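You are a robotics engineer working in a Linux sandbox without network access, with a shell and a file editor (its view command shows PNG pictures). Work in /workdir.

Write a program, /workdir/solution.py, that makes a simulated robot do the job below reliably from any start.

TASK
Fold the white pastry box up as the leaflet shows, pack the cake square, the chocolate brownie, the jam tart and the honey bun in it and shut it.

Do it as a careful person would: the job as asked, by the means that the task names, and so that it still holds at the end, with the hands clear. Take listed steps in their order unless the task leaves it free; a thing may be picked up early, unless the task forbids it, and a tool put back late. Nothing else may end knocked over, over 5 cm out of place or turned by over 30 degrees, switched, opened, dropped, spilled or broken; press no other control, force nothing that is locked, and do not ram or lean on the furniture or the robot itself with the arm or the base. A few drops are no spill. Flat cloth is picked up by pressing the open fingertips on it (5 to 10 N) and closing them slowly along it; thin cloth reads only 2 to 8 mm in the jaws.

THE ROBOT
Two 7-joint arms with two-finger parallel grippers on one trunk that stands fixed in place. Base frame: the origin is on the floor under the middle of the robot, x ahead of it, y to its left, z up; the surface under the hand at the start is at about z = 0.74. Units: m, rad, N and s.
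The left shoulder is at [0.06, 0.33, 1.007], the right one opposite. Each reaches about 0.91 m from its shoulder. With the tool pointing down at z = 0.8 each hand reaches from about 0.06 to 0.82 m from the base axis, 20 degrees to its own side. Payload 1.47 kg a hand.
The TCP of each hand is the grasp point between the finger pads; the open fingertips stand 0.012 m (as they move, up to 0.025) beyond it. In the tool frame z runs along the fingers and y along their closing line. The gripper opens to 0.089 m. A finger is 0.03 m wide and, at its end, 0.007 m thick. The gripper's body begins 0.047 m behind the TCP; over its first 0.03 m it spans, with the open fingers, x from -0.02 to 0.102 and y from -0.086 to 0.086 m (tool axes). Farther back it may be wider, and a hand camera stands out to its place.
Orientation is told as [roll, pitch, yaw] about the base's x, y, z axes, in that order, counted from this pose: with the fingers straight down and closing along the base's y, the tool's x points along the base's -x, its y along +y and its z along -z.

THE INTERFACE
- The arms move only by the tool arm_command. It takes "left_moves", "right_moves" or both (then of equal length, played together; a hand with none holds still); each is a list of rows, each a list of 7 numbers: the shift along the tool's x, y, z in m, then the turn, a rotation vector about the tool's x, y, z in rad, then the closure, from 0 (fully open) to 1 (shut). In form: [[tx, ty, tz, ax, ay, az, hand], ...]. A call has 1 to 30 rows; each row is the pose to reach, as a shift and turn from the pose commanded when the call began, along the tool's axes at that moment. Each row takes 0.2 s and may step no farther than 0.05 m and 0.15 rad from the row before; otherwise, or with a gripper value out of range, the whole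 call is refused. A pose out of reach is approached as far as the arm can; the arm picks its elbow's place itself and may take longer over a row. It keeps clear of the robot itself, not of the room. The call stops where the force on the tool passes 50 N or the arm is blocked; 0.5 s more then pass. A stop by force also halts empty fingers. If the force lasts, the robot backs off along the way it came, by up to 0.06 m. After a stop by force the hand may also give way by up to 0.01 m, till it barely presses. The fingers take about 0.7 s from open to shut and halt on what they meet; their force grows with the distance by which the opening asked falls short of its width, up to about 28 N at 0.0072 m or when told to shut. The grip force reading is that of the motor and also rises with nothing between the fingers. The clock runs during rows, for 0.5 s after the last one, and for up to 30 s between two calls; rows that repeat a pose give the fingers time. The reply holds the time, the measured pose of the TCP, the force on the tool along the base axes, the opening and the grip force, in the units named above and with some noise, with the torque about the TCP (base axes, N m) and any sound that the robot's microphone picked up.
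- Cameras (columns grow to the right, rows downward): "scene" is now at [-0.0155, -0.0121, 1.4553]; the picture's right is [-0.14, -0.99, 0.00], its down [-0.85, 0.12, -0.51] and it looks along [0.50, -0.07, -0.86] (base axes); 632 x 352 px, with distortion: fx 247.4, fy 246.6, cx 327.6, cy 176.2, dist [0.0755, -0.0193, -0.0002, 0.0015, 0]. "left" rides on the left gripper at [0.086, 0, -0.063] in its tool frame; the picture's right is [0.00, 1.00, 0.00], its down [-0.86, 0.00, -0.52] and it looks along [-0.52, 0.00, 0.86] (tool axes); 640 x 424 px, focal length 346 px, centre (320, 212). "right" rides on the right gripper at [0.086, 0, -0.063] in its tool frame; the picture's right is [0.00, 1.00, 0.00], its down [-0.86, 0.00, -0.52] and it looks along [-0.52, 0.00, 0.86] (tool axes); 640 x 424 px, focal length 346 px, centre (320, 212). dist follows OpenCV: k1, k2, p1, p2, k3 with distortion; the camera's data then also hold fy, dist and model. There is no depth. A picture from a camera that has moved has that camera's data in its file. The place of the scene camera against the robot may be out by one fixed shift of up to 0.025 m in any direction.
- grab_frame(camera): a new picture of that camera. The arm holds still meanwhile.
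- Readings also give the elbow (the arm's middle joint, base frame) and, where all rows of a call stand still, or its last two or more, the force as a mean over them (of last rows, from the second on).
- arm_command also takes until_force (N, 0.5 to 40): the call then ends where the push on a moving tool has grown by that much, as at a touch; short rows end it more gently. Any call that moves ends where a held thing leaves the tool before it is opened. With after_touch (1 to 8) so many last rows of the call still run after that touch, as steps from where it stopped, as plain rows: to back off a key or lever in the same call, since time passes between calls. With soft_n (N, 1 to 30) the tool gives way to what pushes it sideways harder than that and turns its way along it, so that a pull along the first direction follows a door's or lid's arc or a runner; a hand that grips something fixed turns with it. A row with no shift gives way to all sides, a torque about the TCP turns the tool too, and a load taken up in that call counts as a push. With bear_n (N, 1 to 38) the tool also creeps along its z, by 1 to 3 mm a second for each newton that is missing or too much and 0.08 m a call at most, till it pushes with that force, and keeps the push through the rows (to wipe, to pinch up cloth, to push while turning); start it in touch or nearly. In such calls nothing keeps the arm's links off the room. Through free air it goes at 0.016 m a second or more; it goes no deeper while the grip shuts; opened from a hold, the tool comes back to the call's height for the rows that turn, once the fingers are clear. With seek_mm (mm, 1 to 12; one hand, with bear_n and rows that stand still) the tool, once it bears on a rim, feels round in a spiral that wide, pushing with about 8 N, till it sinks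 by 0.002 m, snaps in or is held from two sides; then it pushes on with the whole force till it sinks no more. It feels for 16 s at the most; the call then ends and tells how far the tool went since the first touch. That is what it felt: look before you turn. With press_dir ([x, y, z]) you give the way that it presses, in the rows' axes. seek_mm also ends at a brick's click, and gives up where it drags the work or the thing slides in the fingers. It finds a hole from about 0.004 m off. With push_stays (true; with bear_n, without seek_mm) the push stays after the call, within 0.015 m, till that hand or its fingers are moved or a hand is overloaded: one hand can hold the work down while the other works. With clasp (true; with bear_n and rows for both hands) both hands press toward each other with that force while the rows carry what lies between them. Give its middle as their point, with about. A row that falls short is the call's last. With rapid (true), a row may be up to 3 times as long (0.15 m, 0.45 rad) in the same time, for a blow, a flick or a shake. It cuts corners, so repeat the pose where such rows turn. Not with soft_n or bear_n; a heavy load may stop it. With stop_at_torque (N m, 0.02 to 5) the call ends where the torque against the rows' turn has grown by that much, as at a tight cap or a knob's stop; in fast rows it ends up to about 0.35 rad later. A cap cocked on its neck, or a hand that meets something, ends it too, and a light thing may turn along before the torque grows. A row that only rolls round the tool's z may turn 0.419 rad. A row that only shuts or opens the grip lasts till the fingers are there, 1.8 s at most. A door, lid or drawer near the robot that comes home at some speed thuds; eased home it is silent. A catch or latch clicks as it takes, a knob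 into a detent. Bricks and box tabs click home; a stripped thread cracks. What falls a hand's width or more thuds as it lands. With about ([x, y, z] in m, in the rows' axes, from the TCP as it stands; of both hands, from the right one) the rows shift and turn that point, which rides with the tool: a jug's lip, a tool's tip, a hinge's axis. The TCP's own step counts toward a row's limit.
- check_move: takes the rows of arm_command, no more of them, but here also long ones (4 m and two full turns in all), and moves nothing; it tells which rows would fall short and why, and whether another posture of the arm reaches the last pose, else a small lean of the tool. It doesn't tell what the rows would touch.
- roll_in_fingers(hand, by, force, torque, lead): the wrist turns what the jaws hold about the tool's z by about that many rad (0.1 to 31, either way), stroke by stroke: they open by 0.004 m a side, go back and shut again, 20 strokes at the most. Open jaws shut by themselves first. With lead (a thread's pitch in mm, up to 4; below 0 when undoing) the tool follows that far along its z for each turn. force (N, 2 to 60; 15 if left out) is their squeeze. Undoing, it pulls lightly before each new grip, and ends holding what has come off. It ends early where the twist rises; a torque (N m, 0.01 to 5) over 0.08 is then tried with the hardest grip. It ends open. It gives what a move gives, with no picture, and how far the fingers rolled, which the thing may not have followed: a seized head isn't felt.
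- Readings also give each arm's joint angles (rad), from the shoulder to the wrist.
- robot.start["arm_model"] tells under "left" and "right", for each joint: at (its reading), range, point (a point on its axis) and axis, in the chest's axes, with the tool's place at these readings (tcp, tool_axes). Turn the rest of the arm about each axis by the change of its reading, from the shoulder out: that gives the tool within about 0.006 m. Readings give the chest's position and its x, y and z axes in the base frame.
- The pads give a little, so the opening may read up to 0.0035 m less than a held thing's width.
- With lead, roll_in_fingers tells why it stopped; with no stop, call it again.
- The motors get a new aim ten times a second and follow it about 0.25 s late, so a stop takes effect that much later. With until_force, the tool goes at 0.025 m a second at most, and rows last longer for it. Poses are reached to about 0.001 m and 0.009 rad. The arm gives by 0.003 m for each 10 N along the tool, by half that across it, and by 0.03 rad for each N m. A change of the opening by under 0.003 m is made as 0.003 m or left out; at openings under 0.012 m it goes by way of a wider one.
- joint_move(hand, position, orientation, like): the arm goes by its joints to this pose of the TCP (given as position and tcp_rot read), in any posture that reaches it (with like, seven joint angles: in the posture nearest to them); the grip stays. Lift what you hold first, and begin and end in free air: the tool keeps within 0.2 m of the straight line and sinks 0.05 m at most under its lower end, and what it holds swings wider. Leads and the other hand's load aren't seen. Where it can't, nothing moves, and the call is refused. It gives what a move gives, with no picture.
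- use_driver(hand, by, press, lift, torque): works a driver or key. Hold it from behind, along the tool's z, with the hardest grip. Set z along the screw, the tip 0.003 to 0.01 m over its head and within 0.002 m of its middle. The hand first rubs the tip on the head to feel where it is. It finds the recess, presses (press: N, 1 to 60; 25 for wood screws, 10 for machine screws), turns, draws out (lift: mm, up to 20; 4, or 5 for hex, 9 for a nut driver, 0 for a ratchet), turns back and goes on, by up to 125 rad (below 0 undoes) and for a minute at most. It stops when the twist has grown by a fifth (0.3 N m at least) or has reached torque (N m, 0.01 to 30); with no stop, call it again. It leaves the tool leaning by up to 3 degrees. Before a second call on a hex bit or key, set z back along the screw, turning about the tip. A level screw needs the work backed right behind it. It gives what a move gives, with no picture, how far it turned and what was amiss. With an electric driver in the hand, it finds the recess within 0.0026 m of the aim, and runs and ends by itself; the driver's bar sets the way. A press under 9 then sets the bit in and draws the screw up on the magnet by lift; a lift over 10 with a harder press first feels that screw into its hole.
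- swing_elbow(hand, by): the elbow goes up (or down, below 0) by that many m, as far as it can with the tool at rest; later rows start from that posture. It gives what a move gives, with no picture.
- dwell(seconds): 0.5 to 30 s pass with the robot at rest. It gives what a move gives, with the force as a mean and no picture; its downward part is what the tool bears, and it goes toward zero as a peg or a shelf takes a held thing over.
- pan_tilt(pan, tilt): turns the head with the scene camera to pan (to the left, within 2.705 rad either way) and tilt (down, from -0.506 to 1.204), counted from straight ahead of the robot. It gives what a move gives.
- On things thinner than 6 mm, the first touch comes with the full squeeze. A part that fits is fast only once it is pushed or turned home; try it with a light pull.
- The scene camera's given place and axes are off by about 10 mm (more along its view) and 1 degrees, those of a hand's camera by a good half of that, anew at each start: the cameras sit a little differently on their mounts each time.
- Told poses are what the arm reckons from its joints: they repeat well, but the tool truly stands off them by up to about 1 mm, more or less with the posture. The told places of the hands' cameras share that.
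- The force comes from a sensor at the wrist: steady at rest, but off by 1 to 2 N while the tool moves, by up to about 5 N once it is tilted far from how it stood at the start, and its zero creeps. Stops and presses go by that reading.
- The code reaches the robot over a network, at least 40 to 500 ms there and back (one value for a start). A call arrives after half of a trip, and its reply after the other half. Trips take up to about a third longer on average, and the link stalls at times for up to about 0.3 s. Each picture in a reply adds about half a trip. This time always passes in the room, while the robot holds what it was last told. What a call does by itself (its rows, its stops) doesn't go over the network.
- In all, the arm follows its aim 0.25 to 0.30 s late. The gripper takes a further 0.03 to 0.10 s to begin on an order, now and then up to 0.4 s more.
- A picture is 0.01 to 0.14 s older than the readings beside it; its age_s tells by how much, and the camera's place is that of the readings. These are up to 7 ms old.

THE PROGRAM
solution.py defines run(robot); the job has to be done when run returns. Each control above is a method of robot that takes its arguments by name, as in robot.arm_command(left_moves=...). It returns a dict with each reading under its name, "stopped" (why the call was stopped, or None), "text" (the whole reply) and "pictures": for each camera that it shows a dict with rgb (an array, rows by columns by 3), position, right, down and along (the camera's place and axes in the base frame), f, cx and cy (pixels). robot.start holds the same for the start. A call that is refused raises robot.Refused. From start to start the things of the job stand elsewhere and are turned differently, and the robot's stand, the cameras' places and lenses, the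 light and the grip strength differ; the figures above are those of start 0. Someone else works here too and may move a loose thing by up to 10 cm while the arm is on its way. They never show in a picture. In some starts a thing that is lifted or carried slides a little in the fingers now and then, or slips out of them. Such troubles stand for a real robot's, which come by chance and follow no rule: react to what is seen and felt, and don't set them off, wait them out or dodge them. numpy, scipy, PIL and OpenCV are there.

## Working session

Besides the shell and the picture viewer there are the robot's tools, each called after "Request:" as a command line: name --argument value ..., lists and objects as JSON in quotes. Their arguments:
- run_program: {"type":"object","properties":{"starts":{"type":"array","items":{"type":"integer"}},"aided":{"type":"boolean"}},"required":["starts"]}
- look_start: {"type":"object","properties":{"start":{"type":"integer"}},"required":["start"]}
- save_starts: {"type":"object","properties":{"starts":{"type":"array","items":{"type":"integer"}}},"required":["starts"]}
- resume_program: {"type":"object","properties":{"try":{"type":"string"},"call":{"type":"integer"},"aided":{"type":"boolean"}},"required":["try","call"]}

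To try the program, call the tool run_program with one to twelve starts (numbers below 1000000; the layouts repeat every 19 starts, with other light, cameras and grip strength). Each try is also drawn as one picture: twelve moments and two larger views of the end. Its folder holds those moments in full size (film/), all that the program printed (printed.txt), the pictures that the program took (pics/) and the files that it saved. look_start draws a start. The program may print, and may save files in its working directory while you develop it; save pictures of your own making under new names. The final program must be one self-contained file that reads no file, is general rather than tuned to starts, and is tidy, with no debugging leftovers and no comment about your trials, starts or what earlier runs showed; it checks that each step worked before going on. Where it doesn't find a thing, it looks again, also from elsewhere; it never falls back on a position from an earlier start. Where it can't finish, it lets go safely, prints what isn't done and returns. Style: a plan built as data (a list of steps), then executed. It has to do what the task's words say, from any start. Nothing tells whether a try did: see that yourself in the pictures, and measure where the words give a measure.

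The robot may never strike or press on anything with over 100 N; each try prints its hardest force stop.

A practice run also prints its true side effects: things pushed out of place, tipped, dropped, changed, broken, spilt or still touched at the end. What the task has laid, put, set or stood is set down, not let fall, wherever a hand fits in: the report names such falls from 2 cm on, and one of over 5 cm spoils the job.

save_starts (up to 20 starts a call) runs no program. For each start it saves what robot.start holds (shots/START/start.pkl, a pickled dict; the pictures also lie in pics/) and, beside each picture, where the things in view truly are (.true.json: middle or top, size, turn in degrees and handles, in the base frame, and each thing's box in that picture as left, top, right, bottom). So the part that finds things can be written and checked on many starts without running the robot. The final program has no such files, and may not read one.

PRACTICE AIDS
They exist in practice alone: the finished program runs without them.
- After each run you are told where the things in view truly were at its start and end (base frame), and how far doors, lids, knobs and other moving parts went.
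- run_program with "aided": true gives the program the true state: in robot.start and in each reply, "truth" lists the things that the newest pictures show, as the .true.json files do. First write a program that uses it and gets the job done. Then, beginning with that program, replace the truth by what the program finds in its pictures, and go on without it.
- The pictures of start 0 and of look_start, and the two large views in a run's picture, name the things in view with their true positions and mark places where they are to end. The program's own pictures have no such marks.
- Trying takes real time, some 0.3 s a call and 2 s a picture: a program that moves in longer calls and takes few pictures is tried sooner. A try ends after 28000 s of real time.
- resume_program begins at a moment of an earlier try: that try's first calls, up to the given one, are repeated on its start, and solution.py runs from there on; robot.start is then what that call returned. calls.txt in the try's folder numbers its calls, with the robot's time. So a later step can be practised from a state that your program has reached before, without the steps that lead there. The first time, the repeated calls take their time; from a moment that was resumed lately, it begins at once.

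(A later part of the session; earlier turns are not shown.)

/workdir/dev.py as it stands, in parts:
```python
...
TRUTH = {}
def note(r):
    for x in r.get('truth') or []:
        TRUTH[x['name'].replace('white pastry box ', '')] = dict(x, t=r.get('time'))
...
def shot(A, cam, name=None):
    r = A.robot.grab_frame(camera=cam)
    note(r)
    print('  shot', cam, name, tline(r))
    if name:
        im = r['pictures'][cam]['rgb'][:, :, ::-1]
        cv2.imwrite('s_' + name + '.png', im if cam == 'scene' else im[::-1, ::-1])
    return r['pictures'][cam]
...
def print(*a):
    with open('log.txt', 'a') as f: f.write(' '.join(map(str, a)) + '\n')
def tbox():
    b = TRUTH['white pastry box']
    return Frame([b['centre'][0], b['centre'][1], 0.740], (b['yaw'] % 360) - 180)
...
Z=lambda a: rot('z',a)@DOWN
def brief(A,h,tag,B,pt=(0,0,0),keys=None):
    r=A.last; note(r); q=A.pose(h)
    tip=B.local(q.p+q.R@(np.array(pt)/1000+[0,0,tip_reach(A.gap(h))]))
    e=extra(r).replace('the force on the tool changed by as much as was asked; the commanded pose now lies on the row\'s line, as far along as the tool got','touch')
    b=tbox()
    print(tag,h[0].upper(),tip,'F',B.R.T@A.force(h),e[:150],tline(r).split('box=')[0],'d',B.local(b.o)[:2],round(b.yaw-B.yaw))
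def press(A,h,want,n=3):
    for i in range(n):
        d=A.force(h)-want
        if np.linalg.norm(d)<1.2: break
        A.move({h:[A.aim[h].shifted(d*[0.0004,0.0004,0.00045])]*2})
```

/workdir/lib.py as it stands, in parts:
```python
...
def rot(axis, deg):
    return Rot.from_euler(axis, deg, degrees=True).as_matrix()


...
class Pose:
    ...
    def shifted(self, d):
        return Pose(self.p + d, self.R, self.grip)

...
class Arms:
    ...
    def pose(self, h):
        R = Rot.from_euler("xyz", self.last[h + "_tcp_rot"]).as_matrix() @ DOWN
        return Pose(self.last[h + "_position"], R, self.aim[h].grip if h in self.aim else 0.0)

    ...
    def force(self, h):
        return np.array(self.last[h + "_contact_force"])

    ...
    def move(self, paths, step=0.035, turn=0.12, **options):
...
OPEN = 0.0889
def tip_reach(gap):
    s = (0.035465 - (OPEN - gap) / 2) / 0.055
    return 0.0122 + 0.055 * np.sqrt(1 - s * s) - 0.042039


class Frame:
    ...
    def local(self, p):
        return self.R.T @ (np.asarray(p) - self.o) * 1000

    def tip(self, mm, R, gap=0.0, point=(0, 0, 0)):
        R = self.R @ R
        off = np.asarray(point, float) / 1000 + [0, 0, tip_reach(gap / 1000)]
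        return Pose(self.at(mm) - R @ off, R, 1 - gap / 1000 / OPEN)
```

Request:
run_program --starts '[15]' --aided true

```text
start 15: the program ran to its end; ended at 96 s after 73 calls; force stops 0; side effects: bake box is still touched; picture: runs/011_start15/film.png
truly, at the start (base frame, m): white pastry box middle [0.503, -0.2, 0.741], turned 171.0 degrees; cake square middle [0.406, 0.163, 0.752], turned -89.0 degrees; white pastry box inside top [0.502, -0.202, 0.743], turned 171.0 degrees; chocolate brownie middle [0.362, 0.029, 0.751], turned -60.0 degrees; jam tart middle [0.579, 0.178, 0.75], turned -169.0 degrees; honey bun middle [0.487, 0.113, 0.752], turned 32.0 degrees; white pastry box left side middle [0.607, -0.217, 0.741], turned to 0.0 degrees (shut 90.0, open 0.0); white pastry box front wall middle [0.521, -0.09, 0.741], turned to -0.0 degrees (shut 90.0, open 0.0); white pastry box left front ear middle [0.625, -0.106, 0.741], turned to -0.0 degrees (shut 90.0, open 0.0); white pastry box back wall middle [0.484, -0.31, 0.741], turned to -0.0 degrees (shut 90.0, open 0.0); white pastry box left back ear middle [0.589, -0.327, 0.741], turned to 0.0 degrees (shut 90.0, open 0.0); white pastry box wall top middle [0.525, -0.063, 0.741], turned to -0.0 degrees (shut 90.0, open 0.0); box leaflet middle [0.762, -0.315, 0.873], turned -90.0 degrees; white pastry box right side middle [0.398, -0.183, 0.741], turned to 0.0 degrees (shut 90.0, open 0.0); white pastry box inner wall middle [0.53, -0.036, 0.741], turned to 0.0 degrees (shut 90.0, open 0.0); white pastry box right front ear middle [0.416, -0.072, 0.741], turned to -0.0 degrees (shut 90.0, open 0.0)
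truly, at the end (base frame, m): white pastry box middle [0.505, -0.202, 0.741], turned 172.0 degrees; cake square middle [0.406, 0.163, 0.752], turned -89.0 degrees; white pastry box inside top [0.505, -0.204, 0.743], turned 172.0 degrees; chocolate brownie middle [0.362, 0.029, 0.751], turned -60.0 degrees; jam tart middle [0.579, 0.178, 0.75], turned -169.0 degrees; honey bun middle [0.487, 0.113, 0.752], turned 32.0 degrees; white pastry box front wall middle [0.521, -0.092, 0.742], turned to 0.0 degrees (shut 90.0, open 0.0); white pastry box left side middle [0.611, -0.217, 0.741], turned to 0.0 degrees (shut 90.0, open 0.0); white pastry box right side middle [0.4, -0.188, 0.741], turned to -0.0 degrees (shut 90.0, open 0.0); white pastry box left front ear middle [0.626, -0.105, 0.742], turned to 0.0 degrees (shut 90.0, open 0.0); white pastry box right back ear middle [0.385, -0.298, 0.742], turned to 0.2 degrees (shut 90.0, open 0.0); white pastry box wall top middle [0.524, -0.065, 0.742], turned to -0.0 degrees (shut 90.0, open 0.0); white pastry box inner wall middle [0.528, -0.037, 0.742], turned to -0.0 degrees (shut 90.0, open 0.0); white pastry box right front ear middle [0.416, -0.076, 0.742], turned to 0.1 degrees (shut 90.0, open 0.0); white pastry box back wall middle [0.49, -0.313, 0.742], turned to 0.0 degrees (shut 90.0, open 0.0); white pastry box right lid wing middle [0.38, -0.408, 0.742], turned to 0.0 degrees (shut 90.0, open 0.0)
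truly, parts that move: white pastry box left side turns from 90 (shut) to 0 (open) degrees: 0 at the start, 0 to 0 on the way, 0 at the end; white pastry box front wall turns from 90 (shut) to 0 (open) degrees: -0 at the start, -0 to -0 on the way, 0 at the end; white pastry box left front ear turns from 90 (shut) to 0 (open) degrees: -0 at the start, -0 to -0 on the way, 0 at the end; white pastry box back wall turns from 90 (shut) to 0 (open) degrees: -0 at the start, -0 to -0 on the way, 0 at the end; white pastry box left back ear turns from 90 (shut) to 0 (open) degrees: 0 at the start, 0 to 0 on the way, 0 at the end; white pastry box wall top turns from 90 (shut) to 0 (open) degrees: -0 at the start, -0 to -0 on the way, -0 at the end; white pastry box right side turns from 90 (shut) to 0 (open) degrees: 0 at the start, 0 to 7.8 on the way, -0 at the end; white pastry box inner wall turns from 90 (shut) to 0 (open) degrees: 0 at the start, 0 to 0 on the way, -0 at the end
```

```bash
cd /workdir; cat runs/011*/log.txt | cut -c1-170
```

```text
  shot right None  box=[0.503, -0.2, 0.741] 171.0 tilt 0
  shot scene None  box=[0.503, -0.2, 0.741] 171.0 tilt 0
hold L [41.4 49.2  1.8] F [-1.6  0.1 22.2]    d [ 0.2 -1. ] 0
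--- pad 3
floor R [-135.   -50.7    0.7] F [-0.4  0.3  1.4]    d [0. 0.] 0
edge R [-130.3  -50.3    0.6] F [-2.1  0.9 -0.2]    d [0. 0.] 0
push R [-129.3  -51.4    0.6] F [-4.7 -0.8  0.4]    d [0. 0.] 0
1.5 R [-129.3  -51.3    1.8] F [-3.9 -0.8 -0.5]  Rs=1  d [1.  0.2] 0
3.0 R [-129.1  -51.1    2.8] F [-3.7 -0.7 -1.3]  Rs=3  d [1.  0.2] 0
4.5 R [-129.2  -51.2    4.6] F [-3.6 -0.5 -1.5]  Rs=5  d [1.  0.2] 0
7.5 R [-126.5  -50.5    8.4] F [-0.3 -0.1 -0.2]  Rs=1  d [1.  0.2] 0
rest R [-141.9  -51.4    8.8] F [0.3 0.2 0. ]  Rs=1  d [1.  0.2] 0
--- pad 3 8
floor R [-134.3  -50.4    0.8] F [ 0.   0.  -0.1]    d [0. 0.] 0
edge R [-130.6  -50.9    0.5] F [-2.9 -0.5 -0.5]    d [0. 0.] 0
push R [-129.6  -52.1    0.6] F [-6.9 -0.8  0.4]    d [0. 0.] 0
1.5 R [-129.   -52.5    1.7] F [-5.1 -1.3 -0.4]  Rs=2  d [ 0.2 -1. ] 0
3.0 R [-128.8  -52.4    2.9] F [-4.5 -0.6 -1.2]  Rs=3  d [ 0.2 -1. ] 0
4.5 R [-128.8  -52.5    4.5] F [-4.2 -1.  -1.4]  Rs=5  d [ 0.2 -1. ] 0
7.5 R [-128.2  -52.6    7.2] F [-4.  -0.8 -1.8]  Rs=8  d [ 0.2 -1. ] 0
10.5 R [-124.9  -51.    11.8] F [-0.4  0.  -0.4]    d [ 0.2 -1. ] 1
rest R [-140.7  -51.3   11.6] F [-0.3  0.1 -0.1]    d [ 0.2 -1. ] 1
--- narrow
floor R [-134.5  -50.3    0.2] F [-0.1 -0.   0.1]    d [0. 0.] 0
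edge R [-130.   -51.     0.1] F [-2.2  0.4  0.2]    d [0. 0.] 0
push R [-129.9  -51.1    0.5] F [-3.9  0.2  0.1]  Rs=0  d [1.  0.1] 0
1.5 R [-129.9  -51.3    1.2] F [-3.6  0.4 -0.1]  Rs=1  d [1.  0.1] 0
3.0 R [-129.8  -51.3    2.5] F [-3.7  0.3 -0.9]  Rs=3  d [1.  0.1] 0
4.5 R [-129.8  -51.2    4.2] F [-3.7 -0.5 -0.8]  Rs=3  d [1.  0.1] 0
7.5 R [-127.5  -51.1    8.3] F [-0.1  0.1 -0.2]  Rs=1  d [1.  0.1] 0
10.5 R [-126.8  -51.2   11.3] F [ 0.  -0.1 -0.2]  Rs=1  d [1.  0.1] 0
13.5 R [-126.4  -51.    14.2] F [-0.1  0.1  0. ]  Rs=1  d [1.  0.1] 0
18.0 R [-124.7  -51.    19.6] F [-0.2  0.1  0. ]  Rs=1  d [1.  0.1] 0
rest R [-140.   -50.9   19.8] F [-0.2 -0.  -0.1]  Rs=1  d [1.  0.1] 0
--- narrow 8
floor R [-134.4  -50.4    0.6] F [0.1 0.  0.3]    d [0. 0.] 0
edge R [-130.6  -51.1    0.3] F [-2.6  0.2  0.6]    d [0. 0.] 0
push R [-130.1  -51.8    1.1] F [-6.5 -0.8 -0.1]  Rs=1  d [0. 0.] 0
1.5 R [-129.5  -52.2    2.6] F [-6.  -0.9 -1.1]  Rs=3  d [0. 0.] 0
3.0 R [-129.3  -52.5    3.8] F [-5.5 -0.7 -1.2]  Rs=4  d [0. 0.] 0
4.5 R [-126.3  -50.6    7.6] F [-0.   0.1 -0.1]  Rs=1  d [0. 0.] 0
7.5 R [-125.5  -50.7   10.9] F [-0.1  0.3 -0.1]  Rs=1  d [0. 0.] 0
10.5 R [-124.9  -50.9   13.3] F [-0.1  0.2 -0.2]  Rs=1  d [0. 0.] 0
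rest R [-140.3  -51.4   13.3] F [ 0.   0.4 -0.2]  Rs=1  d [0. 0.] 0
```

```bash
cd /workdir
cat > e2.py <<'EOF'
def run(robot):
    A=Arms(robot); note(robot.start); B=tbox()
    A.move({'left':[B.tip([40,200,200],Z(a)) for a in (90,180,270)],'right':[B.tip([-140,-60,200],Z(0))]},turn=0.145)
    shot(A,'right'); shot(A,'scene')
    A.move({'left':[B.tip([50,60,100],Z(270)),B.tip([50,60,8],Z(270))]})
    A.move({'left':B.tip([50,60,0],Z(270))},step=0.003)
    press(A,'left',B.R@np.array([3,0,25.]),6); brief(A,'left','hold',B)
    R,gap,pt=rot('y',-3)@Z(-90),88.9,(0,-44.45,0)
    B=tbox(); d=B.R@[1,0,0]
    T=lambda x,z: B.tip([x,-30,z],R,gap,pt)
    A.move({'right':[T(-140,40),T(-134,8)]})
    A.move({'right':[T(-134,0.3)]*2},step=0.004); brief(A,'right','floor',B,pt)
    A.move({'right':[T(-127,0.3)]*2},step=0.004); brief(A,'right','edge',B,pt)
    pd=list(A.aim['right'].R.T@d)
    A.move({'right':[A.aim['right']]*3},bear_n=8,press_dir=pd); brief(A,'right','bear',B,pt)
    a=A.aim['right']
    A.move({'right':[a]*2+[a.shifted(d*(49.4-np.sqrt(49.4**2-z*z))/1000+[0,0,z/1000]) for z in (1,2,4,6,8,10,12,14,16,18,20)]},bear_n=8,press_dir=pd); brief(A,'right','up',B,pt)
    A.move({'right':[A.aim['right']]*2});brief(A,'right','still',B,pt)
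    shot(A,'right','1')
    A.move({'right':A.pose('right').shifted(-d*0.02)}); brief(A,'right','rest',B,pt)
    shot(A,'right','2')
EOF
./mk e2.py
```

```text
(no output)
```

Request:
run_program --starts '[15]' --aided true

```text
start 15: the program ran to its end; ended at 33 s after 21 calls; force stops 0; side effects: bake box is still touched; picture: runs/012_start15/film.png
truly, at the start (base frame, m): white pastry box middle [0.503, -0.2, 0.741], turned 171.0 degrees; cake square middle [0.406, 0.163, 0.752], turned -89.0 degrees; white pastry box inside top [0.502, -0.202, 0.743], turned 171.0 degrees; chocolate brownie middle [0.362, 0.029, 0.751], turned -60.0 degrees; jam tart middle [0.579, 0.178, 0.75], turned -169.0 degrees; honey bun middle [0.487, 0.113, 0.752], turned 32.0 degrees; white pastry box left side middle [0.607, -0.217, 0.741], turned to 0.0 degrees (shut 90.0, open 0.0); white pastry box front wall middle [0.521, -0.09, 0.741], turned to -0.0 degrees (shut 90.0, open 0.0); white pastry box left front ear middle [0.625, -0.106, 0.741], turned to -0.0 degrees (shut 90.0, open 0.0); white pastry box back wall middle [0.484, -0.31, 0.741], turned to -0.0 degrees (shut 90.0, open 0.0); white pastry box left back ear middle [0.589, -0.327, 0.741], turned to 0.0 degrees (shut 90.0, open 0.0); white pastry box wall top middle [0.525, -0.063, 0.741], turned to -0.0 degrees (shut 90.0, open 0.0); box leaflet middle [0.762, -0.315, 0.873], turned -90.0 degrees; white pastry box right side middle [0.398, -0.183, 0.741], turned to 0.0 degrees (shut 90.0, open 0.0); white pastry box inner wall middle [0.53, -0.036, 0.741], turned to 0.0 degrees (shut 90.0, open 0.0); white pastry box right front ear middle [0.416, -0.072, 0.741], turned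 to -0.0 degrees (shut 90.0, open 0.0)
truly, at the end (base frame, m): white pastry box middle [0.504, -0.201, 0.741], turned 171.0 degrees; cake square middle [0.406, 0.163, 0.752], turned -89.0 degrees; white pastry box inside top [0.503, -0.203, 0.743], turned 171.0 degrees; chocolate brownie middle [0.362, 0.029, 0.751], turned -60.0 degrees; jam tart middle [0.579, 0.178, 0.75], turned -169.0 degrees; honey bun middle [0.487, 0.113, 0.752], turned 32.0 degrees; white pastry box right side middle [0.399, -0.185, 0.741], turned to -0.0 degrees (shut 90.0, open 0.0); white pastry box front wall middle [0.521, -0.091, 0.742], turned to 0.0 degrees (shut 90.0, open 0.0); white pastry box left front ear middle [0.626, -0.107, 0.742], turned to 0.0 degrees (shut 90.0, open 0.0); white pastry box left side middle [0.609, -0.218, 0.742], turned to 0.0 degrees (shut 90.0, open 0.0); white pastry box right back ear middle [0.382, -0.295, 0.742], turned to 0.0 degrees (shut 90.0, open 0.0); white pastry box wall top middle [0.525, -0.064, 0.742], turned to -0.0 degrees (shut 90.0, open 0.0); white pastry box inner wall middle [0.529, -0.037, 0.742], turned to -0.0 degrees (shut 90.0, open 0.0); white pastry box back wall middle [0.487, -0.311, 0.741], turned to -0.0 degrees (shut 90.0, open 0.0); white pastry box right front ear middle [0.416, -0.074, 0.742], turned to 0.0 degrees (shut 90.0, open 0.0); white pastry box right lid wing middle [0.375, -0.405, 0.742], turned to 0.0 degrees (shut 90.0, open 0.0)
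truly, parts that move: white pastry box left side turns from 90 (shut) to 0 (open) degrees: 0 at the start, 0 to 0 on the way, 0 at the end; white pastry box front wall turns from 90 (shut) to 0 (open) degrees: -0 at the start, -0 to -0 on the way, 0 at the end; white pastry box left front ear turns from 90 (shut) to 0 (open) degrees: -0 at the start, -0 to -0 on the way, 0 at the end; white pastry box back wall turns from 90 (shut) to 0 (open) degrees: -0 at the start, -0 to -0 on the way, -0 at the end; white pastry box left back ear turns from 90 (shut) to 0 (open) degrees: 0 at the start, 0 to 0 on the way, 0 at the end; white pastry box wall top turns from 90 (shut) to 0 (open) degrees: -0 at the start, -0 to -0 on the way, -0 at the end; white pastry box right side turns from 90 (shut) to 0 (open) degrees: 0 at the start, 0 to 0 on the way, -0 at the end; white pastry box inner wall turns from 90 (shut) to 0 (open) degrees: 0 at the start, 0 to 0 on the way, -0 at the end
```

```bash
cd /workdir; cat runs/012*/log.txt | cut -c1-270; tail -2 runs/012*/calls.txt
```

```text
  shot right None  box=[0.503, -0.2, 0.741] 171.0 tilt 0
  shot scene None  box=[0.503, -0.2, 0.741] 171.0 tilt 0
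hold L [51.  59.6  1.6] F [ 1.8  0.9 24.9]    d [ 0.2 -1. ] 0
floor R [-134.3  -30.7    0.5] F [0.  0.  0.1]    d [0. 0.] 0
edge R [-130.1  -30.7    0.3] F [-5.4 -0.5  2.4]    d [0. 0.] 0
bear R [-130.   -30.6    0.2] F [-7.2 -0.8  4.3]    d [0. 0.] 0
up R [-113.9  -30.3   20.3] F [-0.1 -0.   0.1]    d [1.  0.2] 0
still R [-114.1  -30.3   20.2] F [-0.1 -0.   0. ]    d [1.  0.2] 0
  shot right 1  box=[0.504, -0.201, 0.741] 171.0 tilt 0
rest R [-133.8  -31.    20. ] F [-0.5 -0.1 -0.6]    d [1.  0.2] 0
  shot right 2  box=[0.504, -0.201, 0.741] 171.0 tilt 0
20 32.6 s arm_command
21 32.7 s grab_frame
```

```bash
cd /workdir; python3 - <<'EOF'
s=open('e2.py').read()
i=s.index("    pd=list(")
s=s[:i].replace("T(-134,0.3)","T(-134,0.6)").replace("T(-127,0.3)","T(-127,0.6)")+'''
    z=0
    for k in range(14):
        th=np.radians(TRUTH['right side']['now'])
        if k>2 and th<0.03: break
        F=B.R.T@A.force('right')
        print('   ang',TRUTH['right side']['now'],'Fn',round(-F[0]*np.cos(th)+F[2]*np.sin(th),1),'Ft',round(-F[0]*np.sin(th)-F[2]*np.cos(th),1))
        want=9 if th<0.35 else 7
        dx=np.clip((want+F[0])*0.55,-1,2)
        dz=0 if k==0 else 2
        A.move({'right':[A.aim['right'].shifted(d*(dx+dz*np.tan(th))/1000+[0,0,dz/1000])]*2}); brief(A,'right',k,B,pt)
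    shot(A,'right','1')
    A.move({'right':A.pose('right').shifted(-d*0.025)}); brief(A,'right','rest',B,pt)
'''
open('e2.py','w').write(s)
EOF
./mk e2.py
```

```text
(no output)
```

Request:
run_program --starts '[15]' --aided true

```text
start 15: the program ran to its end; ended at 30 s after 20 calls; force stops 0; side effects: bake box is still touched; picture: runs/013_start15/film.png
truly, at the start (base frame, m): white pastry box middle [0.503, -0.2, 0.741], turned 171.0 degrees; cake square middle [0.406, 0.163, 0.752], turned -89.0 degrees; white pastry box inside top [0.502, -0.202, 0.743], turned 171.0 degrees; chocolate brownie middle [0.362, 0.029, 0.751], turned -60.0 degrees; jam tart middle [0.579, 0.178, 0.75], turned -169.0 degrees; honey bun middle [0.487, 0.113, 0.752], turned 32.0 degrees; white pastry box left side middle [0.607, -0.217, 0.741], turned to 0.0 degrees (shut 90.0, open 0.0); white pastry box front wall middle [0.521, -0.09, 0.741], turned to -0.0 degrees (shut 90.0, open 0.0); white pastry box left front ear middle [0.625, -0.106, 0.741], turned to -0.0 degrees (shut 90.0, open 0.0); white pastry box back wall middle [0.484, -0.31, 0.741], turned to -0.0 degrees (shut 90.0, open 0.0); white pastry box left back ear middle [0.589, -0.327, 0.741], turned to 0.0 degrees (shut 90.0, open 0.0); white pastry box wall top middle [0.525, -0.063, 0.741], turned to -0.0 degrees (shut 90.0, open 0.0); box leaflet middle [0.762, -0.315, 0.873], turned -90.0 degrees; white pastry box right side middle [0.398, -0.183, 0.741], turned to 0.0 degrees (shut 90.0, open 0.0); white pastry box inner wall middle [0.53, -0.036, 0.741], turned to 0.0 degrees (shut 90.0, open 0.0); white pastry box right front ear middle [0.416, -0.072, 0.741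], turned to -0.0 degrees (shut 90.0, open 0.0)
truly, at the end (base frame, m): white pastry box middle [0.503, -0.201, 0.741], turned 171.0 degrees; cake square middle [0.406, 0.163, 0.752], turned -89.0 degrees; white pastry box inside top [0.503, -0.202, 0.743], turned 171.0 degrees; chocolate brownie middle [0.362, 0.029, 0.751], turned -60.0 degrees; jam tart middle [0.579, 0.178, 0.75], turned -169.0 degrees; honey bun middle [0.487, 0.113, 0.752], turned 32.0 degrees; white pastry box right side middle [0.398, -0.183, 0.741], turned to -0.0 degrees (shut 90.0, open 0.0); white pastry box front wall middle [0.521, -0.091, 0.742], turned to 0.0 degrees (shut 90.0, open 0.0); white pastry box left front ear middle [0.626, -0.107, 0.742], turned to 0.0 degrees (shut 90.0, open 0.0); white pastry box right back ear middle [0.38, -0.293, 0.742], turned to 0.0 degrees (shut 90.0, open 0.0); white pastry box left side middle [0.608, -0.218, 0.742], turned to 0.0 degrees (shut 90.0, open 0.0); white pastry box wall top middle [0.526, -0.063, 0.742], turned to -0.0 degrees (shut 90.0, open 0.0); white pastry box inner wall middle [0.53, -0.036, 0.742], turned to -0.0 degrees (shut 90.0, open 0.0); white pastry box back wall middle [0.485, -0.311, 0.742], turned to 0.0 degrees (shut 90.0, open 0.0); white pastry box right front ear middle [0.417, -0.072, 0.742], turned to 0.0 degrees (shut 90.0, open 0.0); white pastry box right lid wing middle [0.372, -0.403, 0.742], turned to 0.0 degrees (shut 90.0, open 0.0)
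truly, parts that move: white pastry box left side turns from 90 (shut) to 0 (open) degrees: 0 at the start, 0 to 0 on the way, 0 at the end; white pastry box front wall turns from 90 (shut) to 0 (open) degrees: -0 at the start, -0 to -0 on the way, 0 at the end; white pastry box left front ear turns from 90 (shut) to 0 (open) degrees: -0 at the start, -0 to -0 on the way, 0 at the end; white pastry box back wall turns from 90 (shut) to 0 (open) degrees: -0 at the start, -0 to -0 on the way, 0 at the end; white pastry box left back ear turns from 90 (shut) to 0 (open) degrees: 0 at the start, 0 to 0 on the way, 0 at the end; white pastry box wall top turns from 90 (shut) to 0 (open) degrees: -0 at the start, -0 to -0 on the way, -0 at the end; white pastry box right side turns from 90 (shut) to 0 (open) degrees: 0 at the start, 0 to 0 on the way, -0 at the end; white pastry box inner wall turns from 90 (shut) to 0 (open) degrees: 0 at the start, 0 to 0 on the way, -0 at the end
```

```bash
cd /workdir; cat runs/013*/log.txt | cut -c1-270; tail -2 runs/013*/calls.txt
```

```text
  shot right None  box=[0.503, -0.2, 0.741] 171.0 tilt 0
  shot scene None  box=[0.503, -0.2, 0.741] 171.0 tilt 0
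hold L [51.  59.6  1.6] F [ 1.8  0.9 24.9]    d [ 0.2 -1. ] 0
floor R [-135.   -30.7    0.6] F [ 0.   0.  -0.1]    d [0. 0.] 0
edge R [-128.6  -30.2    2.8] F [-3.1 -0.3  6.3]    d [0. 0.] 0
   ang -0.0 Fn 3.1 Ft -6.3
0 R [-128.4  -30.2    2.6] F [-5.9 -1.7 10.3]    d [0. 0.] 0
   ang -0.0 Fn 5.9 Ft -10.3
1 R [-124.1  -30.     3.3] F [ 0.2 -0.1  0.8]    d [0. 0.] 0
   ang -0.0 Fn -0.2 Ft -0.8
2 R [-121.7  -30.3    4.9] F [-0.2 -0.  -0.2]    d [0. 0.] 0
  shot right 1  box=[0.503, -0.201, 0.741] 171.0 tilt 0
rest R [-147.3  -31.1    4.8] F [-0.1  0.1  0. ]    d [0. 0.] 0
19 29.2 s grab_frame
20 30.2 s arm_command
```

```bash
cd /workdir
cat > e2.py <<'EOF'
def run(robot):
    A=Arms(robot); note(robot.start); B=tbox()
    A.move({'left':[B.tip([40,200,200],Z(a)) for a in (90,180,270)],'right':[B.tip([-140,-60,200],Z(0))]},turn=0.145)
    shot(A,'right'); shot(A,'scene')
    A.move({'left':[B.tip([105,0,100],Z(270)),B.tip([105,0,8],Z(270))]})
    A.move({'left':B.tip([105,0,0],Z(270))},step=0.003)
    press(A,'left',B.R@np.array([1,0,16.]),6); brief(A,'left','hold',B)
    R,gap,pt=rot('y',-4)@Z(-90),88.9,(0,-44.45,0)
    B=tbox(); d=B.R@[1,0,0]
    T=lambda x,z: B.tip([x,-30,z],R,gap,pt)
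    A.move({'right':[T(-140,40),T(-134,8)]})
    A.move({'right':[T(-134,0.4)]*2},step=0.004); brief(A,'right','floor',B,pt)
    A.move({'right':[T(-130,0.4)]*2},step=0.002); brief(A,'right','edge',B,pt)
    A.move({'right':[T(-128,0.4)]*2},step=0.001); brief(A,'right','edge',B,pt)
    r=208.5
    for a in (0.5,1,2,4,7,10,15,20,25,30,35):
        th=np.radians(a)
        A.move({'right':[T(81.5-r*np.cos(th),0.4+r*np.sin(th))]*2},step=0.004); brief(A,'right',a,B,pt)
        F=B.R.T@A.force('right'); Fn=-F[0]*np.cos(th)+F[2]*np.sin(th); Ft=-F[0]*np.sin(th)-F[2]*np.cos(th)
        print('    Fn',round(Fn,1),'Ft',round(Ft,1))
        if Fn<0.7: break
        r-=np.clip((4-Fn)*0.5,-1,1)
    shot(A,'right','1'); shot(A,'scene','2')
    A.move({'right':A.pose('right').shifted(-d*0.05)}); brief(A,'right','rest',B,pt)
    A.move({'left':A.pose('left').shifted([0,0,0.08])}); brief(A,'left','rest',B,pt)
    shot(A,'right','3')
EOF
./mk e2.py
```

```text
(no output)
```

Request:
run_program --starts '[15]' --aided true

```text
start 15: the program ran to its end; ended at 33 s after 23 calls; force stops 0; side effects: none; picture: runs/014_start15/film.png
truly, at the start (base frame, m): white pastry box middle [0.503, -0.2, 0.741], turned 171.0 degrees; cake square middle [0.406, 0.163, 0.752], turned -89.0 degrees; white pastry box inside top [0.502, -0.202, 0.743], turned 171.0 degrees; chocolate brownie middle [0.362, 0.029, 0.751], turned -60.0 degrees; jam tart middle [0.579, 0.178, 0.75], turned -169.0 degrees; honey bun middle [0.487, 0.113, 0.752], turned 32.0 degrees; white pastry box left side middle [0.607, -0.217, 0.741], turned to 0.0 degrees (shut 90.0, open 0.0); white pastry box front wall middle [0.521, -0.09, 0.741], turned to -0.0 degrees (shut 90.0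, open 0.0); white pastry box left front ear middle [0.625, -0.106, 0.741], turned to -0.0 degrees (shut 90.0, open 0.0); white pastry box back wall middle [0.484, -0.31, 0.741], turned to -0.0 degrees (shut 90.0, open 0.0); white pastry box left back ear middle [0.589, -0.327, 0.741], turned to 0.0 degrees (shut 90.0, open 0.0); white pastry box wall top middle [0.525, -0.063, 0.741], turned to -0.0 degrees (shut 90.0, open 0.0); box leaflet middle [0.762, -0.315, 0.873], turned -90.0 degrees; white pastry box right side middle [0.398, -0.183, 0.741], turned to 0.0 degrees (shut 90.0, open 0.0); white pastry box inner wall middle [0.53, -0.036, 0.741], turned to 0.0 degrees (shut 90.0, open 0.0); white pastry box right front ear middle [0.416, -0.072, 0.741], turned to -0.0 degrees (shut 90.0, open 0.0)
truly, at the end (base frame, m): white pastry box middle [0.505, -0.201, 0.742], turned 171.0 degrees; cake square middle [0.406, 0.163, 0.752], turned -89.0 degrees; white pastry box inside top [0.505, -0.203, 0.743], turned 171.0 degrees; chocolate brownie middle [0.362, 0.029, 0.751], turned -60.0 degrees; jam tart middle [0.579, 0.178, 0.75], turned -169.0 degrees; honey bun middle [0.487, 0.113, 0.752], turned 32.0 degrees; white pastry box right side middle [0.401, -0.184, 0.742], turned to -0.0 degrees (shut 90.0, open 0.0); white pastry box right back ear middle [0.383, -0.293, 0.742], turned to 0.0 degrees (shut 90.0, open 0.0); white pastry box right front ear middle [0.419, -0.073, 0.742], turned to 0.0 degrees (shut 90.0, open 0.0); white pastry box back wall middle [0.487, -0.311, 0.742], turned to -0.0 degrees (shut 90.0, open 0.0); white pastry box right lid wing middle [0.375, -0.403, 0.742], turned to 0.0 degrees (shut 90.0, open 0.0); white pastry box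 front wall middle [0.524, -0.091, 0.742], turned to 0.0 degrees (shut 90.0, open 0.0); white pastry box wall top middle [0.528, -0.064, 0.742], turned to -0.0 degrees (shut 90.0, open 0.0); white pastry box lid middle [0.47, -0.415, 0.742], turned to 0.0 degrees (shut 90.0, open 0.0); white pastry box inner wall middle [0.533, -0.037, 0.742], turned to -0.0 degrees (shut 90.0, open 0.0); white pastry box left side middle [0.61, -0.218, 0.742], turned to -0.0 degrees (shut 90.0, open 0.0)
truly, parts that move: white pastry box left side turns from 90 (shut) to 0 (open) degrees: 0 at the start, 0 to 0 on the way, -0 at the end; white pastry box front wall turns from 90 (shut) to 0 (open) degrees: -0 at the start, -0 to -0 on the way, 0 at the end; white pastry box left front ear turns from 90 (shut) to 0 (open) degrees: -0 at the start, -0 to -0 on the way, 0 at the end; white pastry box back wall turns from 90 (shut) to 0 (open) degrees: -0 at the start, -0 to -0 on the way, -0 at the end; white pastry box left back ear turns from 90 (shut) to 0 (open) degrees: 0 at the start, 0 to 0 on the way, 0 at the end; white pastry box wall top turns from 90 (shut) to 0 (open) degrees: -0 at the start, -0 to -0 on the way, -0 at the end; white pastry box right side turns from 90 (shut) to 0 (open) degrees: 0 at the start, 0 to 0 on the way, -0 at the end; white pastry box inner wall turns from 90 (shut) to 0 (open) degrees: 0 at the start, 0 to 0 on the way, -0 at the end
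```

```bash
cd /workdir; cat runs/014*/log.txt | cut -c1-270; tail -2 runs/014*/calls.txt
```

```text
  shot right None  box=[0.503, -0.2, 0.741] 171.0 tilt 0
  shot scene None  box=[0.503, -0.2, 0.741] 171.0 tilt 0
hold L [77.7 75.1 86.5] F [ 0.  -0.1 -0.1]    d [0. 0.] 0
floor R [-134.   -30.5    0.6] F [-0.9 -1.6  4. ]    d [0. 0.] 0
edge R [-130.2  -30.3    0.5] F [-1.  0.  1.]    d [0. 0.] 0
edge R [-127.7  -30.5    0.5] F [ 0.  -0.3  0. ]    d [ 2.1 -0.7] 0
0.5 R [-127.   -30.2    1.9] F [-0.7  0.1  1.2]    d [ 2.1 -0.7] 0
    Fn 0.7 Ft -1.2
1 R [-126.1  -30.6    4. ] F [-0.   0.1 -0.4]    d [ 2.1 -0.7] 0
    Fn 0.0 Ft 0.4
  shot right 1  box=[0.505, -0.201, 0.742] 171.0 tilt 0
  shot scene 2  box=[0.505, -0.201, 0.742] 171.0 tilt 0
rest R [-176.6  -32.     3.8] F [ 0.5 -0.7 -0.3]    d [ 2.1 -0.7] 0
rest L [  7.8 150.8 295. ] F [-0.1  0.1 -0.5]    d [ 2.1 -0.7] 0
  shot right 3  box=[0.505, -0.201, 0.742] 171.0 tilt 0
22 32.7 s arm_command
23 32.9 s grab_frame
```

```bash
cd /workdir; cat runs/014*/printed.txt | head; ./mont 14 3 1
```

```text
(no output)
```

View /workdir/v/a.png

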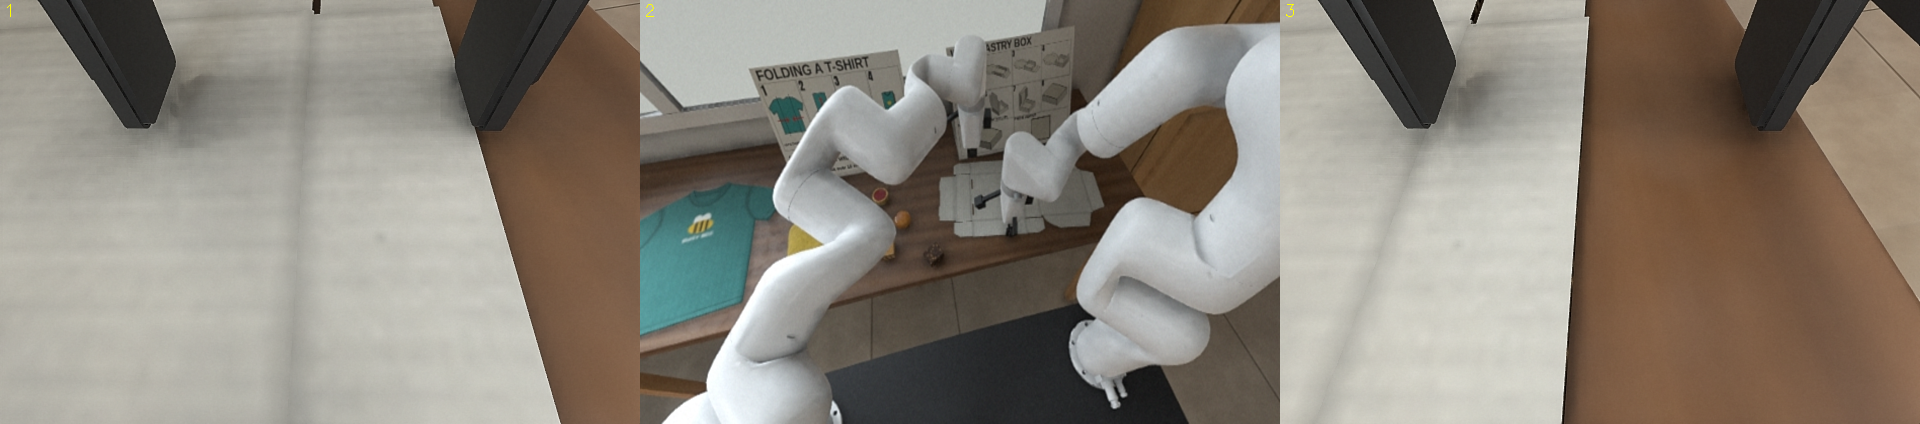

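```bash
cd /workdir
python3 - <<'EOF'
s=open('e2.py').read()
s=s.replace("""    A.move({'right':[T(-134,0.4)]*2},step=0.004); brief(A,'right','floor',B,pt)
""","""    A.move({'right':T(-134,-6)},step=0.002,until_force=3.5); brief(A,'right','floor',B,pt)
    q=A.pose('right'); z0=B.local(q.p+q.R@[0,-0.04445,tip_reach(OPEN)])[2]
    T=lambda x,z: B.tip([x,-30,z+z0],R,gap,pt)
    A.move({'right':[T(-134,0.3)]*2},step=0.004); brief(A,'right','floor',B,pt)
""").replace("T(-130,0.4)","T(-130,0.3)").replace("T(-128,0.4)","T(-128,0.3)").replace("T(-134,","T(-135,")
open('e2.py','w').write(s)
EOF
./mk e2.py
```

```text
(no output)
```

Request:
run_program --starts '[17]' --aided true

```text
start 17: the program ran to its end; ended at 35 s after 22 calls; force stops 0; side effects: none; picture: runs/015_start17/film.png
truly, at the start (base frame, m): white pastry box middle [0.383, -0.165, 0.741], turned -176.0 degrees; cake square middle [0.535, 0.1, 0.752], turned 143.0 degrees; white pastry box inside top [0.383, -0.167, 0.743], turned -176.0 degrees; chocolate brownie middle [0.423, 0.258, 0.751], turned 101.0 degrees; jam tart middle [0.279, 0.058, 0.75], turned 169.0 degrees; honey bun middle [0.369, 0.143, 0.752], turned 29.0 degrees; box leaflet middle [0.647, -0.187, 0.873], turned -85.0 degrees; white pastry box back wall middle [0.39, -0.276, 0.741], turned to -0.0 degrees (shut 90.0, open 0.0); white pastry box left back ear middle [0.496, -0.269, 0.741], turned to 0.0 degrees (shut 90.0, open 0.0); white pastry box left side middle [0.489, -0.158, 0.741], turned to 0.0 degrees (shut 90.0, open 0.0); white pastry box right back ear middle [0.285, -0.282, 0.741], turned to 0.0 degrees (shut 90.0, open 0.0); white pastry box lid middle [0.397, -0.382, 0.741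], turned to 0.0 degrees (shut 90.0, open 0.0); white pastry box left lid wing middle [0.493, -0.379, 0.741], turned to 0.0 degrees (shut 90.0, open 0.0); white pastry box right side middle [0.277, -0.172, 0.741], turned to 0.0 degrees (shut 90.0, open 0.0); white pastry box front wall middle [0.376, -0.054, 0.741], turned to -0.0 degrees (shut 90.0, open 0.0); white pastry box left front ear middle [0.482, -0.046, 0.741], turned to -0.0 degrees (shut 90.0, open 0.0)
truly, at the end (base frame, m): white pastry box middle [0.386, -0.166, 0.742], turned -176.0 degrees; cake square middle [0.535, 0.1, 0.752], turned 143.0 degrees; white pastry box inside top [0.387, -0.167, 0.743], turned -176.0 degrees; chocolate brownie middle [0.423, 0.258, 0.751], turned 101.0 degrees; jam tart middle [0.279, 0.058, 0.75], turned 169.0 degrees; honey bun middle [0.369, 0.143, 0.752], turned 29.0 degrees; white pastry box right side middle [0.28, -0.173, 0.742], turned to 0.0 degrees (shut 90.0, open 0.0); white pastry box right back ear middle [0.288, -0.283, 0.742], turned to 0.0 degrees (shut 90.0, open 0.0); white pastry box left side middle [0.492, -0.159, 0.741], turned to -0.0 degrees (shut 90.0, open 0.0); white pastry box right front ear middle [0.273, -0.06, 0.742], turned to -0.0 degrees (shut 90.0, open 0.0); box leaflet middle [0.647, -0.187, 0.873], turned -85.0 degrees; white pastry box back wall middle [0.394, -0.277, 0.741], turned to -0.0 degrees (shut 90.0, open 0.0); white pastry box left back ear middle [0.499, -0.269, 0.742], turned to 0.0 degrees (shut 90.0, open 0.0); white pastry box left front ear middle [0.485, -0.046, 0.742], turned to 0.0 degrees (shut 90.0, open 0.0); white pastry box front wall middle [0.379, -0.055, 0.742], turned to 0.0 degrees (shut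 90.0, open 0.0); white pastry box wall top middle [0.377, -0.027, 0.742], turned to -0.0 degrees (shut 90.0, open 0.0)
truly, parts that move: white pastry box back wall turns from 90 (shut) to 0 (open) degrees: -0 at the start, -0 to -0 on the way, -0 at the end; white pastry box left back ear turns from 90 (shut) to 0 (open) degrees: 0 at the start, 0 to 0 on the way, 0 at the end; white pastry box left side turns from 90 (shut) to 0 (open) degrees: 0 at the start, 0 to 0 on the way, -0 at the end; white pastry box right back ear turns from 90 (shut) to 0 (open) degrees: 0 at the start, 0 to 0 on the way, 0 at the end; white pastry box lid turns from 90 (shut) to 0 (open) degrees: 0 at the start, 0 to 0 on the way, 0 at the end; white pastry box left lid wing turns from 90 (shut) to 0 (open) degrees: 0 at the start, 0 to 0 on the way, 0 at the end; white pastry box right side turns from 90 (shut) to 0 (open) degrees: 0 at the start, 0 to 0 on the way, 0 at the end; white pastry box front wall turns from 90 (shut) to 0 (open) degrees: -0 at the start, -0 to -0 on the way, 0 at the end
```

```bash
cd /workdir; cat runs/015*/log.txt | cut -c1-270; tail -2 runs/015*/calls.txt
```

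```text
  shot right None  box=[0.383, -0.165, 0.741] -176.0 tilt 0
  shot scene None  box=[0.383, -0.165, 0.741] -176.0 tilt 0
hold L [104.9  -0.8   3.1] F [ 0.1  0.1 16. ]    d [ 0.9 -1.1] 0
floor R [-135.2  -29.8    0.6] F [-0.3  0.1  0.7] stopped in row 6 (right hand): touch   d [0. 0.] 0
floor R [-135.1  -29.9    0.5] F [0.2 0.1 0.2]    d [0. 0.] 0
edge R [-130.2  -29.7    0.4] F [-0.3  0.3  0.1]    d [0. 0.] 0
edge R [-128.5  -29.8    0.5] F [-1.1 -0.   0.1]    d [ 2.  -0.1] 0
0.5 R [-127.   -30.     2.7] F [-0.1  0.   0.1]    d [ 2.  -0.1] 0
    Fn 0.1 Ft -0.1
  shot right 1  box=[0.386, -0.166, 0.741] -176.0 tilt 0
  shot scene 2  box=[0.386, -0.166, 0.741] -176.0 tilt 0
rest R [-177.7  -30.5    2.5] F [-0.1  0.1 -0.2]    d [ 2.  -0.1] 0
rest L [62.2 -2.9 94.4] F [0.1 0.2 0. ]    d [ 2.  -0.1] 0
  shot right 3  box=[0.386, -0.166, 0.742] -176.0 tilt 0
21 34.4 s arm_command
22 34.6 s grab_frame
```

```bash
cd /workdir; ./mont 15 3 1; cat runs/015*/calls.txt | head -30 | tr '\n' ';'
```

```text
1 6.7 s arm_command;2 8.3 s arm_command;3 8.5 s grab_frame;4 8.9 s grab_frame;5 11.9 s arm_command;6 13.3 s arm_command;7 14.5 s arm_command;8 15.7 s arm_command;9 16.8 s arm_command;10 18.0 s arm_command;11 19.2 s arm_command;12 23.0 s arm_command;13 25.0 s arm_command;14 26.2 s arm_command;15 27.8 s arm_command;16 29.1 s arm_command;17 30.3 s arm_command;18 30.5 s grab_frame;19 30.9 s grab_frame;20 32.2 s arm_command;21 34.4 s arm_command;22 34.6 s grab_frame;
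```

View /workdir/v/a.png

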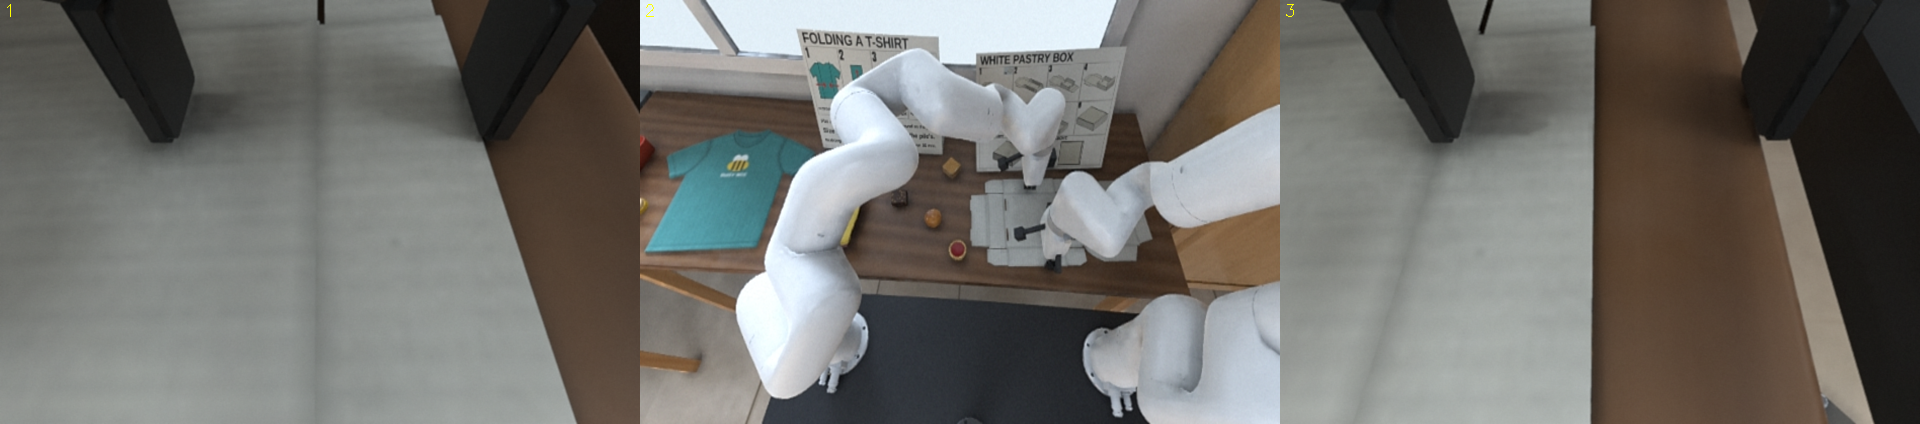

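```bash
cd /workdir; python3 - <<'EOF'
s=open('e2.py').read()
a=s.index("    A.move({'left':[B.tip([105,0,100]"); b=s.index("    R,gap,pt=")
blk=s[a:b]; s=s[:a]+s[b:]
c=s.index("    A.move({'right':[T(-130,0.3)]*2}")
s=s[:c]+blk+"    print(A.aim['left'].p*1000,A.pose('left').p*1000)\n"+s[c:]
s=s.replace("    A.move({'left':A.pose('left').shifted([0,0,0.08])}); brief(A,'left','rest',B,pt)","    print(A.aim['left'].p*1000,A.pose('left').p*1000);A.move({'left':A.pose('left').shifted([0,0,0.08])}); brief(A,'left','rest',B);print(A.aim['left'].p*1000,A.pose('left').p*1000)")
open('e2.py','w').write(s)
EOF
./mk e2.py
```

```text
(no output)
```

Request:
run_program --starts '[17]' --aided true

```text
start 17: the program ran to its end; ended at 46 s after 30 calls; force stops 0; side effects: none; picture: runs/016_start17/film.png
truly, at the start (base frame, m): white pastry box middle [0.383, -0.165, 0.741], turned -176.0 degrees; cake square middle [0.535, 0.1, 0.752], turned 143.0 degrees; white pastry box inside top [0.383, -0.167, 0.743], turned -176.0 degrees; chocolate brownie middle [0.423, 0.258, 0.751], turned 101.0 degrees; jam tart middle [0.279, 0.058, 0.75], turned 169.0 degrees; honey bun middle [0.369, 0.143, 0.752], turned 29.0 degrees; box leaflet middle [0.647, -0.187, 0.873], turned -85.0 degrees; white pastry box back wall middle [0.39, -0.276, 0.741], turned to -0.0 degrees (shut 90.0, open 0.0); white pastry box left back ear middle [0.496, -0.269, 0.741], turned to 0.0 degrees (shut 90.0, open 0.0); white pastry box left side middle [0.489, -0.158, 0.741], turned to 0.0 degrees (shut 90.0, open 0.0); white pastry box right back ear middle [0.285, -0.282, 0.741], turned to 0.0 degrees (shut 90.0, open 0.0); white pastry box lid middle [0.397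, -0.382, 0.741], turned to 0.0 degrees (shut 90.0, open 0.0); white pastry box left lid wing middle [0.493, -0.379, 0.741], turned to 0.0 degrees (shut 90.0, open 0.0); white pastry box right side middle [0.277, -0.172, 0.741], turned to 0.0 degrees (shut 90.0, open 0.0); white pastry box front wall middle [0.376, -0.054, 0.741], turned to -0.0 degrees (shut 90.0, open 0.0); white pastry box left front ear middle [0.482, -0.046, 0.741], turned to -0.0 degrees (shut 90.0, open 0.0)
truly, at the end (base frame, m): white pastry box middle [0.382, -0.165, 0.742], turned -176.0 degrees; cake square middle [0.535, 0.1, 0.752], turned 143.0 degrees; white pastry box inside top [0.383, -0.167, 0.743], turned -176.0 degrees; chocolate brownie middle [0.423, 0.258, 0.751], turned 101.0 degrees; jam tart middle [0.279, 0.058, 0.75], turned 169.0 degrees; honey bun middle [0.369, 0.143, 0.752], turned 29.0 degrees; white pastry box right side middle [0.277, -0.172, 0.742], turned to 0.5 degrees (shut 90.0, open 0.0); white pastry box left side middle [0.488, -0.158, 0.742], turned to 0.0 degrees (shut 90.0, open 0.0); white pastry box right back ear middle [0.284, -0.283, 0.742], turned to 0.6 degrees (shut 90.0, open 0.0); white pastry box left back ear middle [0.496, -0.268, 0.742], turned to 0.1 degrees (shut 90.0, open 0.0); white pastry box left front ear middle [0.481, -0.046, 0.742], turned to 0.1 degrees (shut 90.0, open 0.0); box leaflet middle [0.647, -0.187, 0.873], turned -85.0 degrees; white pastry box right front ear middle [0.269, -0.06, 0.742], turned to 0.9 degrees (shut 90.0, open 0.0); white pastry box back wall middle [0.39, -0.276, 0.742], turned to 0.0 degrees (shut 90.0, open 0.0); white pastry box front wall middle [0.375, -0.054, 0.742], turned to 0.3 degrees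 (shut 90.0, open 0.0); white pastry box wall top middle [0.373, -0.026, 0.742], turned to -0.0 degrees (shut 90.0, open 0.0)
truly, parts that move: white pastry box back wall turns from 90 (shut) to 0 (open) degrees: -0 at the start, -0 to 4 on the way, 0 at the end; white pastry box left back ear turns from 90 (shut) to 0 (open) degrees: 0 at the start, 0 to 0.1 on the way, 0.1 at the end; white pastry box left side turns from 90 (shut) to 0 (open) degrees: 0 at the start, 0 to 13.4 on the way, 0 at the end; white pastry box right back ear turns from 90 (shut) to 0 (open) degrees: 0 at the start, 0 to 0.6 on the way, 0.6 at the end; white pastry box lid turns from 90 (shut) to 0 (open) degrees: 0 at the start, 0 to 0 on the way, 0 at the end; white pastry box left lid wing turns from 90 (shut) to 0 (open) degrees: 0 at the start, 0 to 0 on the way, 0 at the end; white pastry box right side turns from 90 (shut) to 0 (open) degrees: 0 at the start, 0 to 4.1 on the way, 0.5 at the end; white pastry box front wall turns from 90 (shut) to 0 (open) degrees: -0 at the start, -0 to 1 on the way, 0.3 at the end
```

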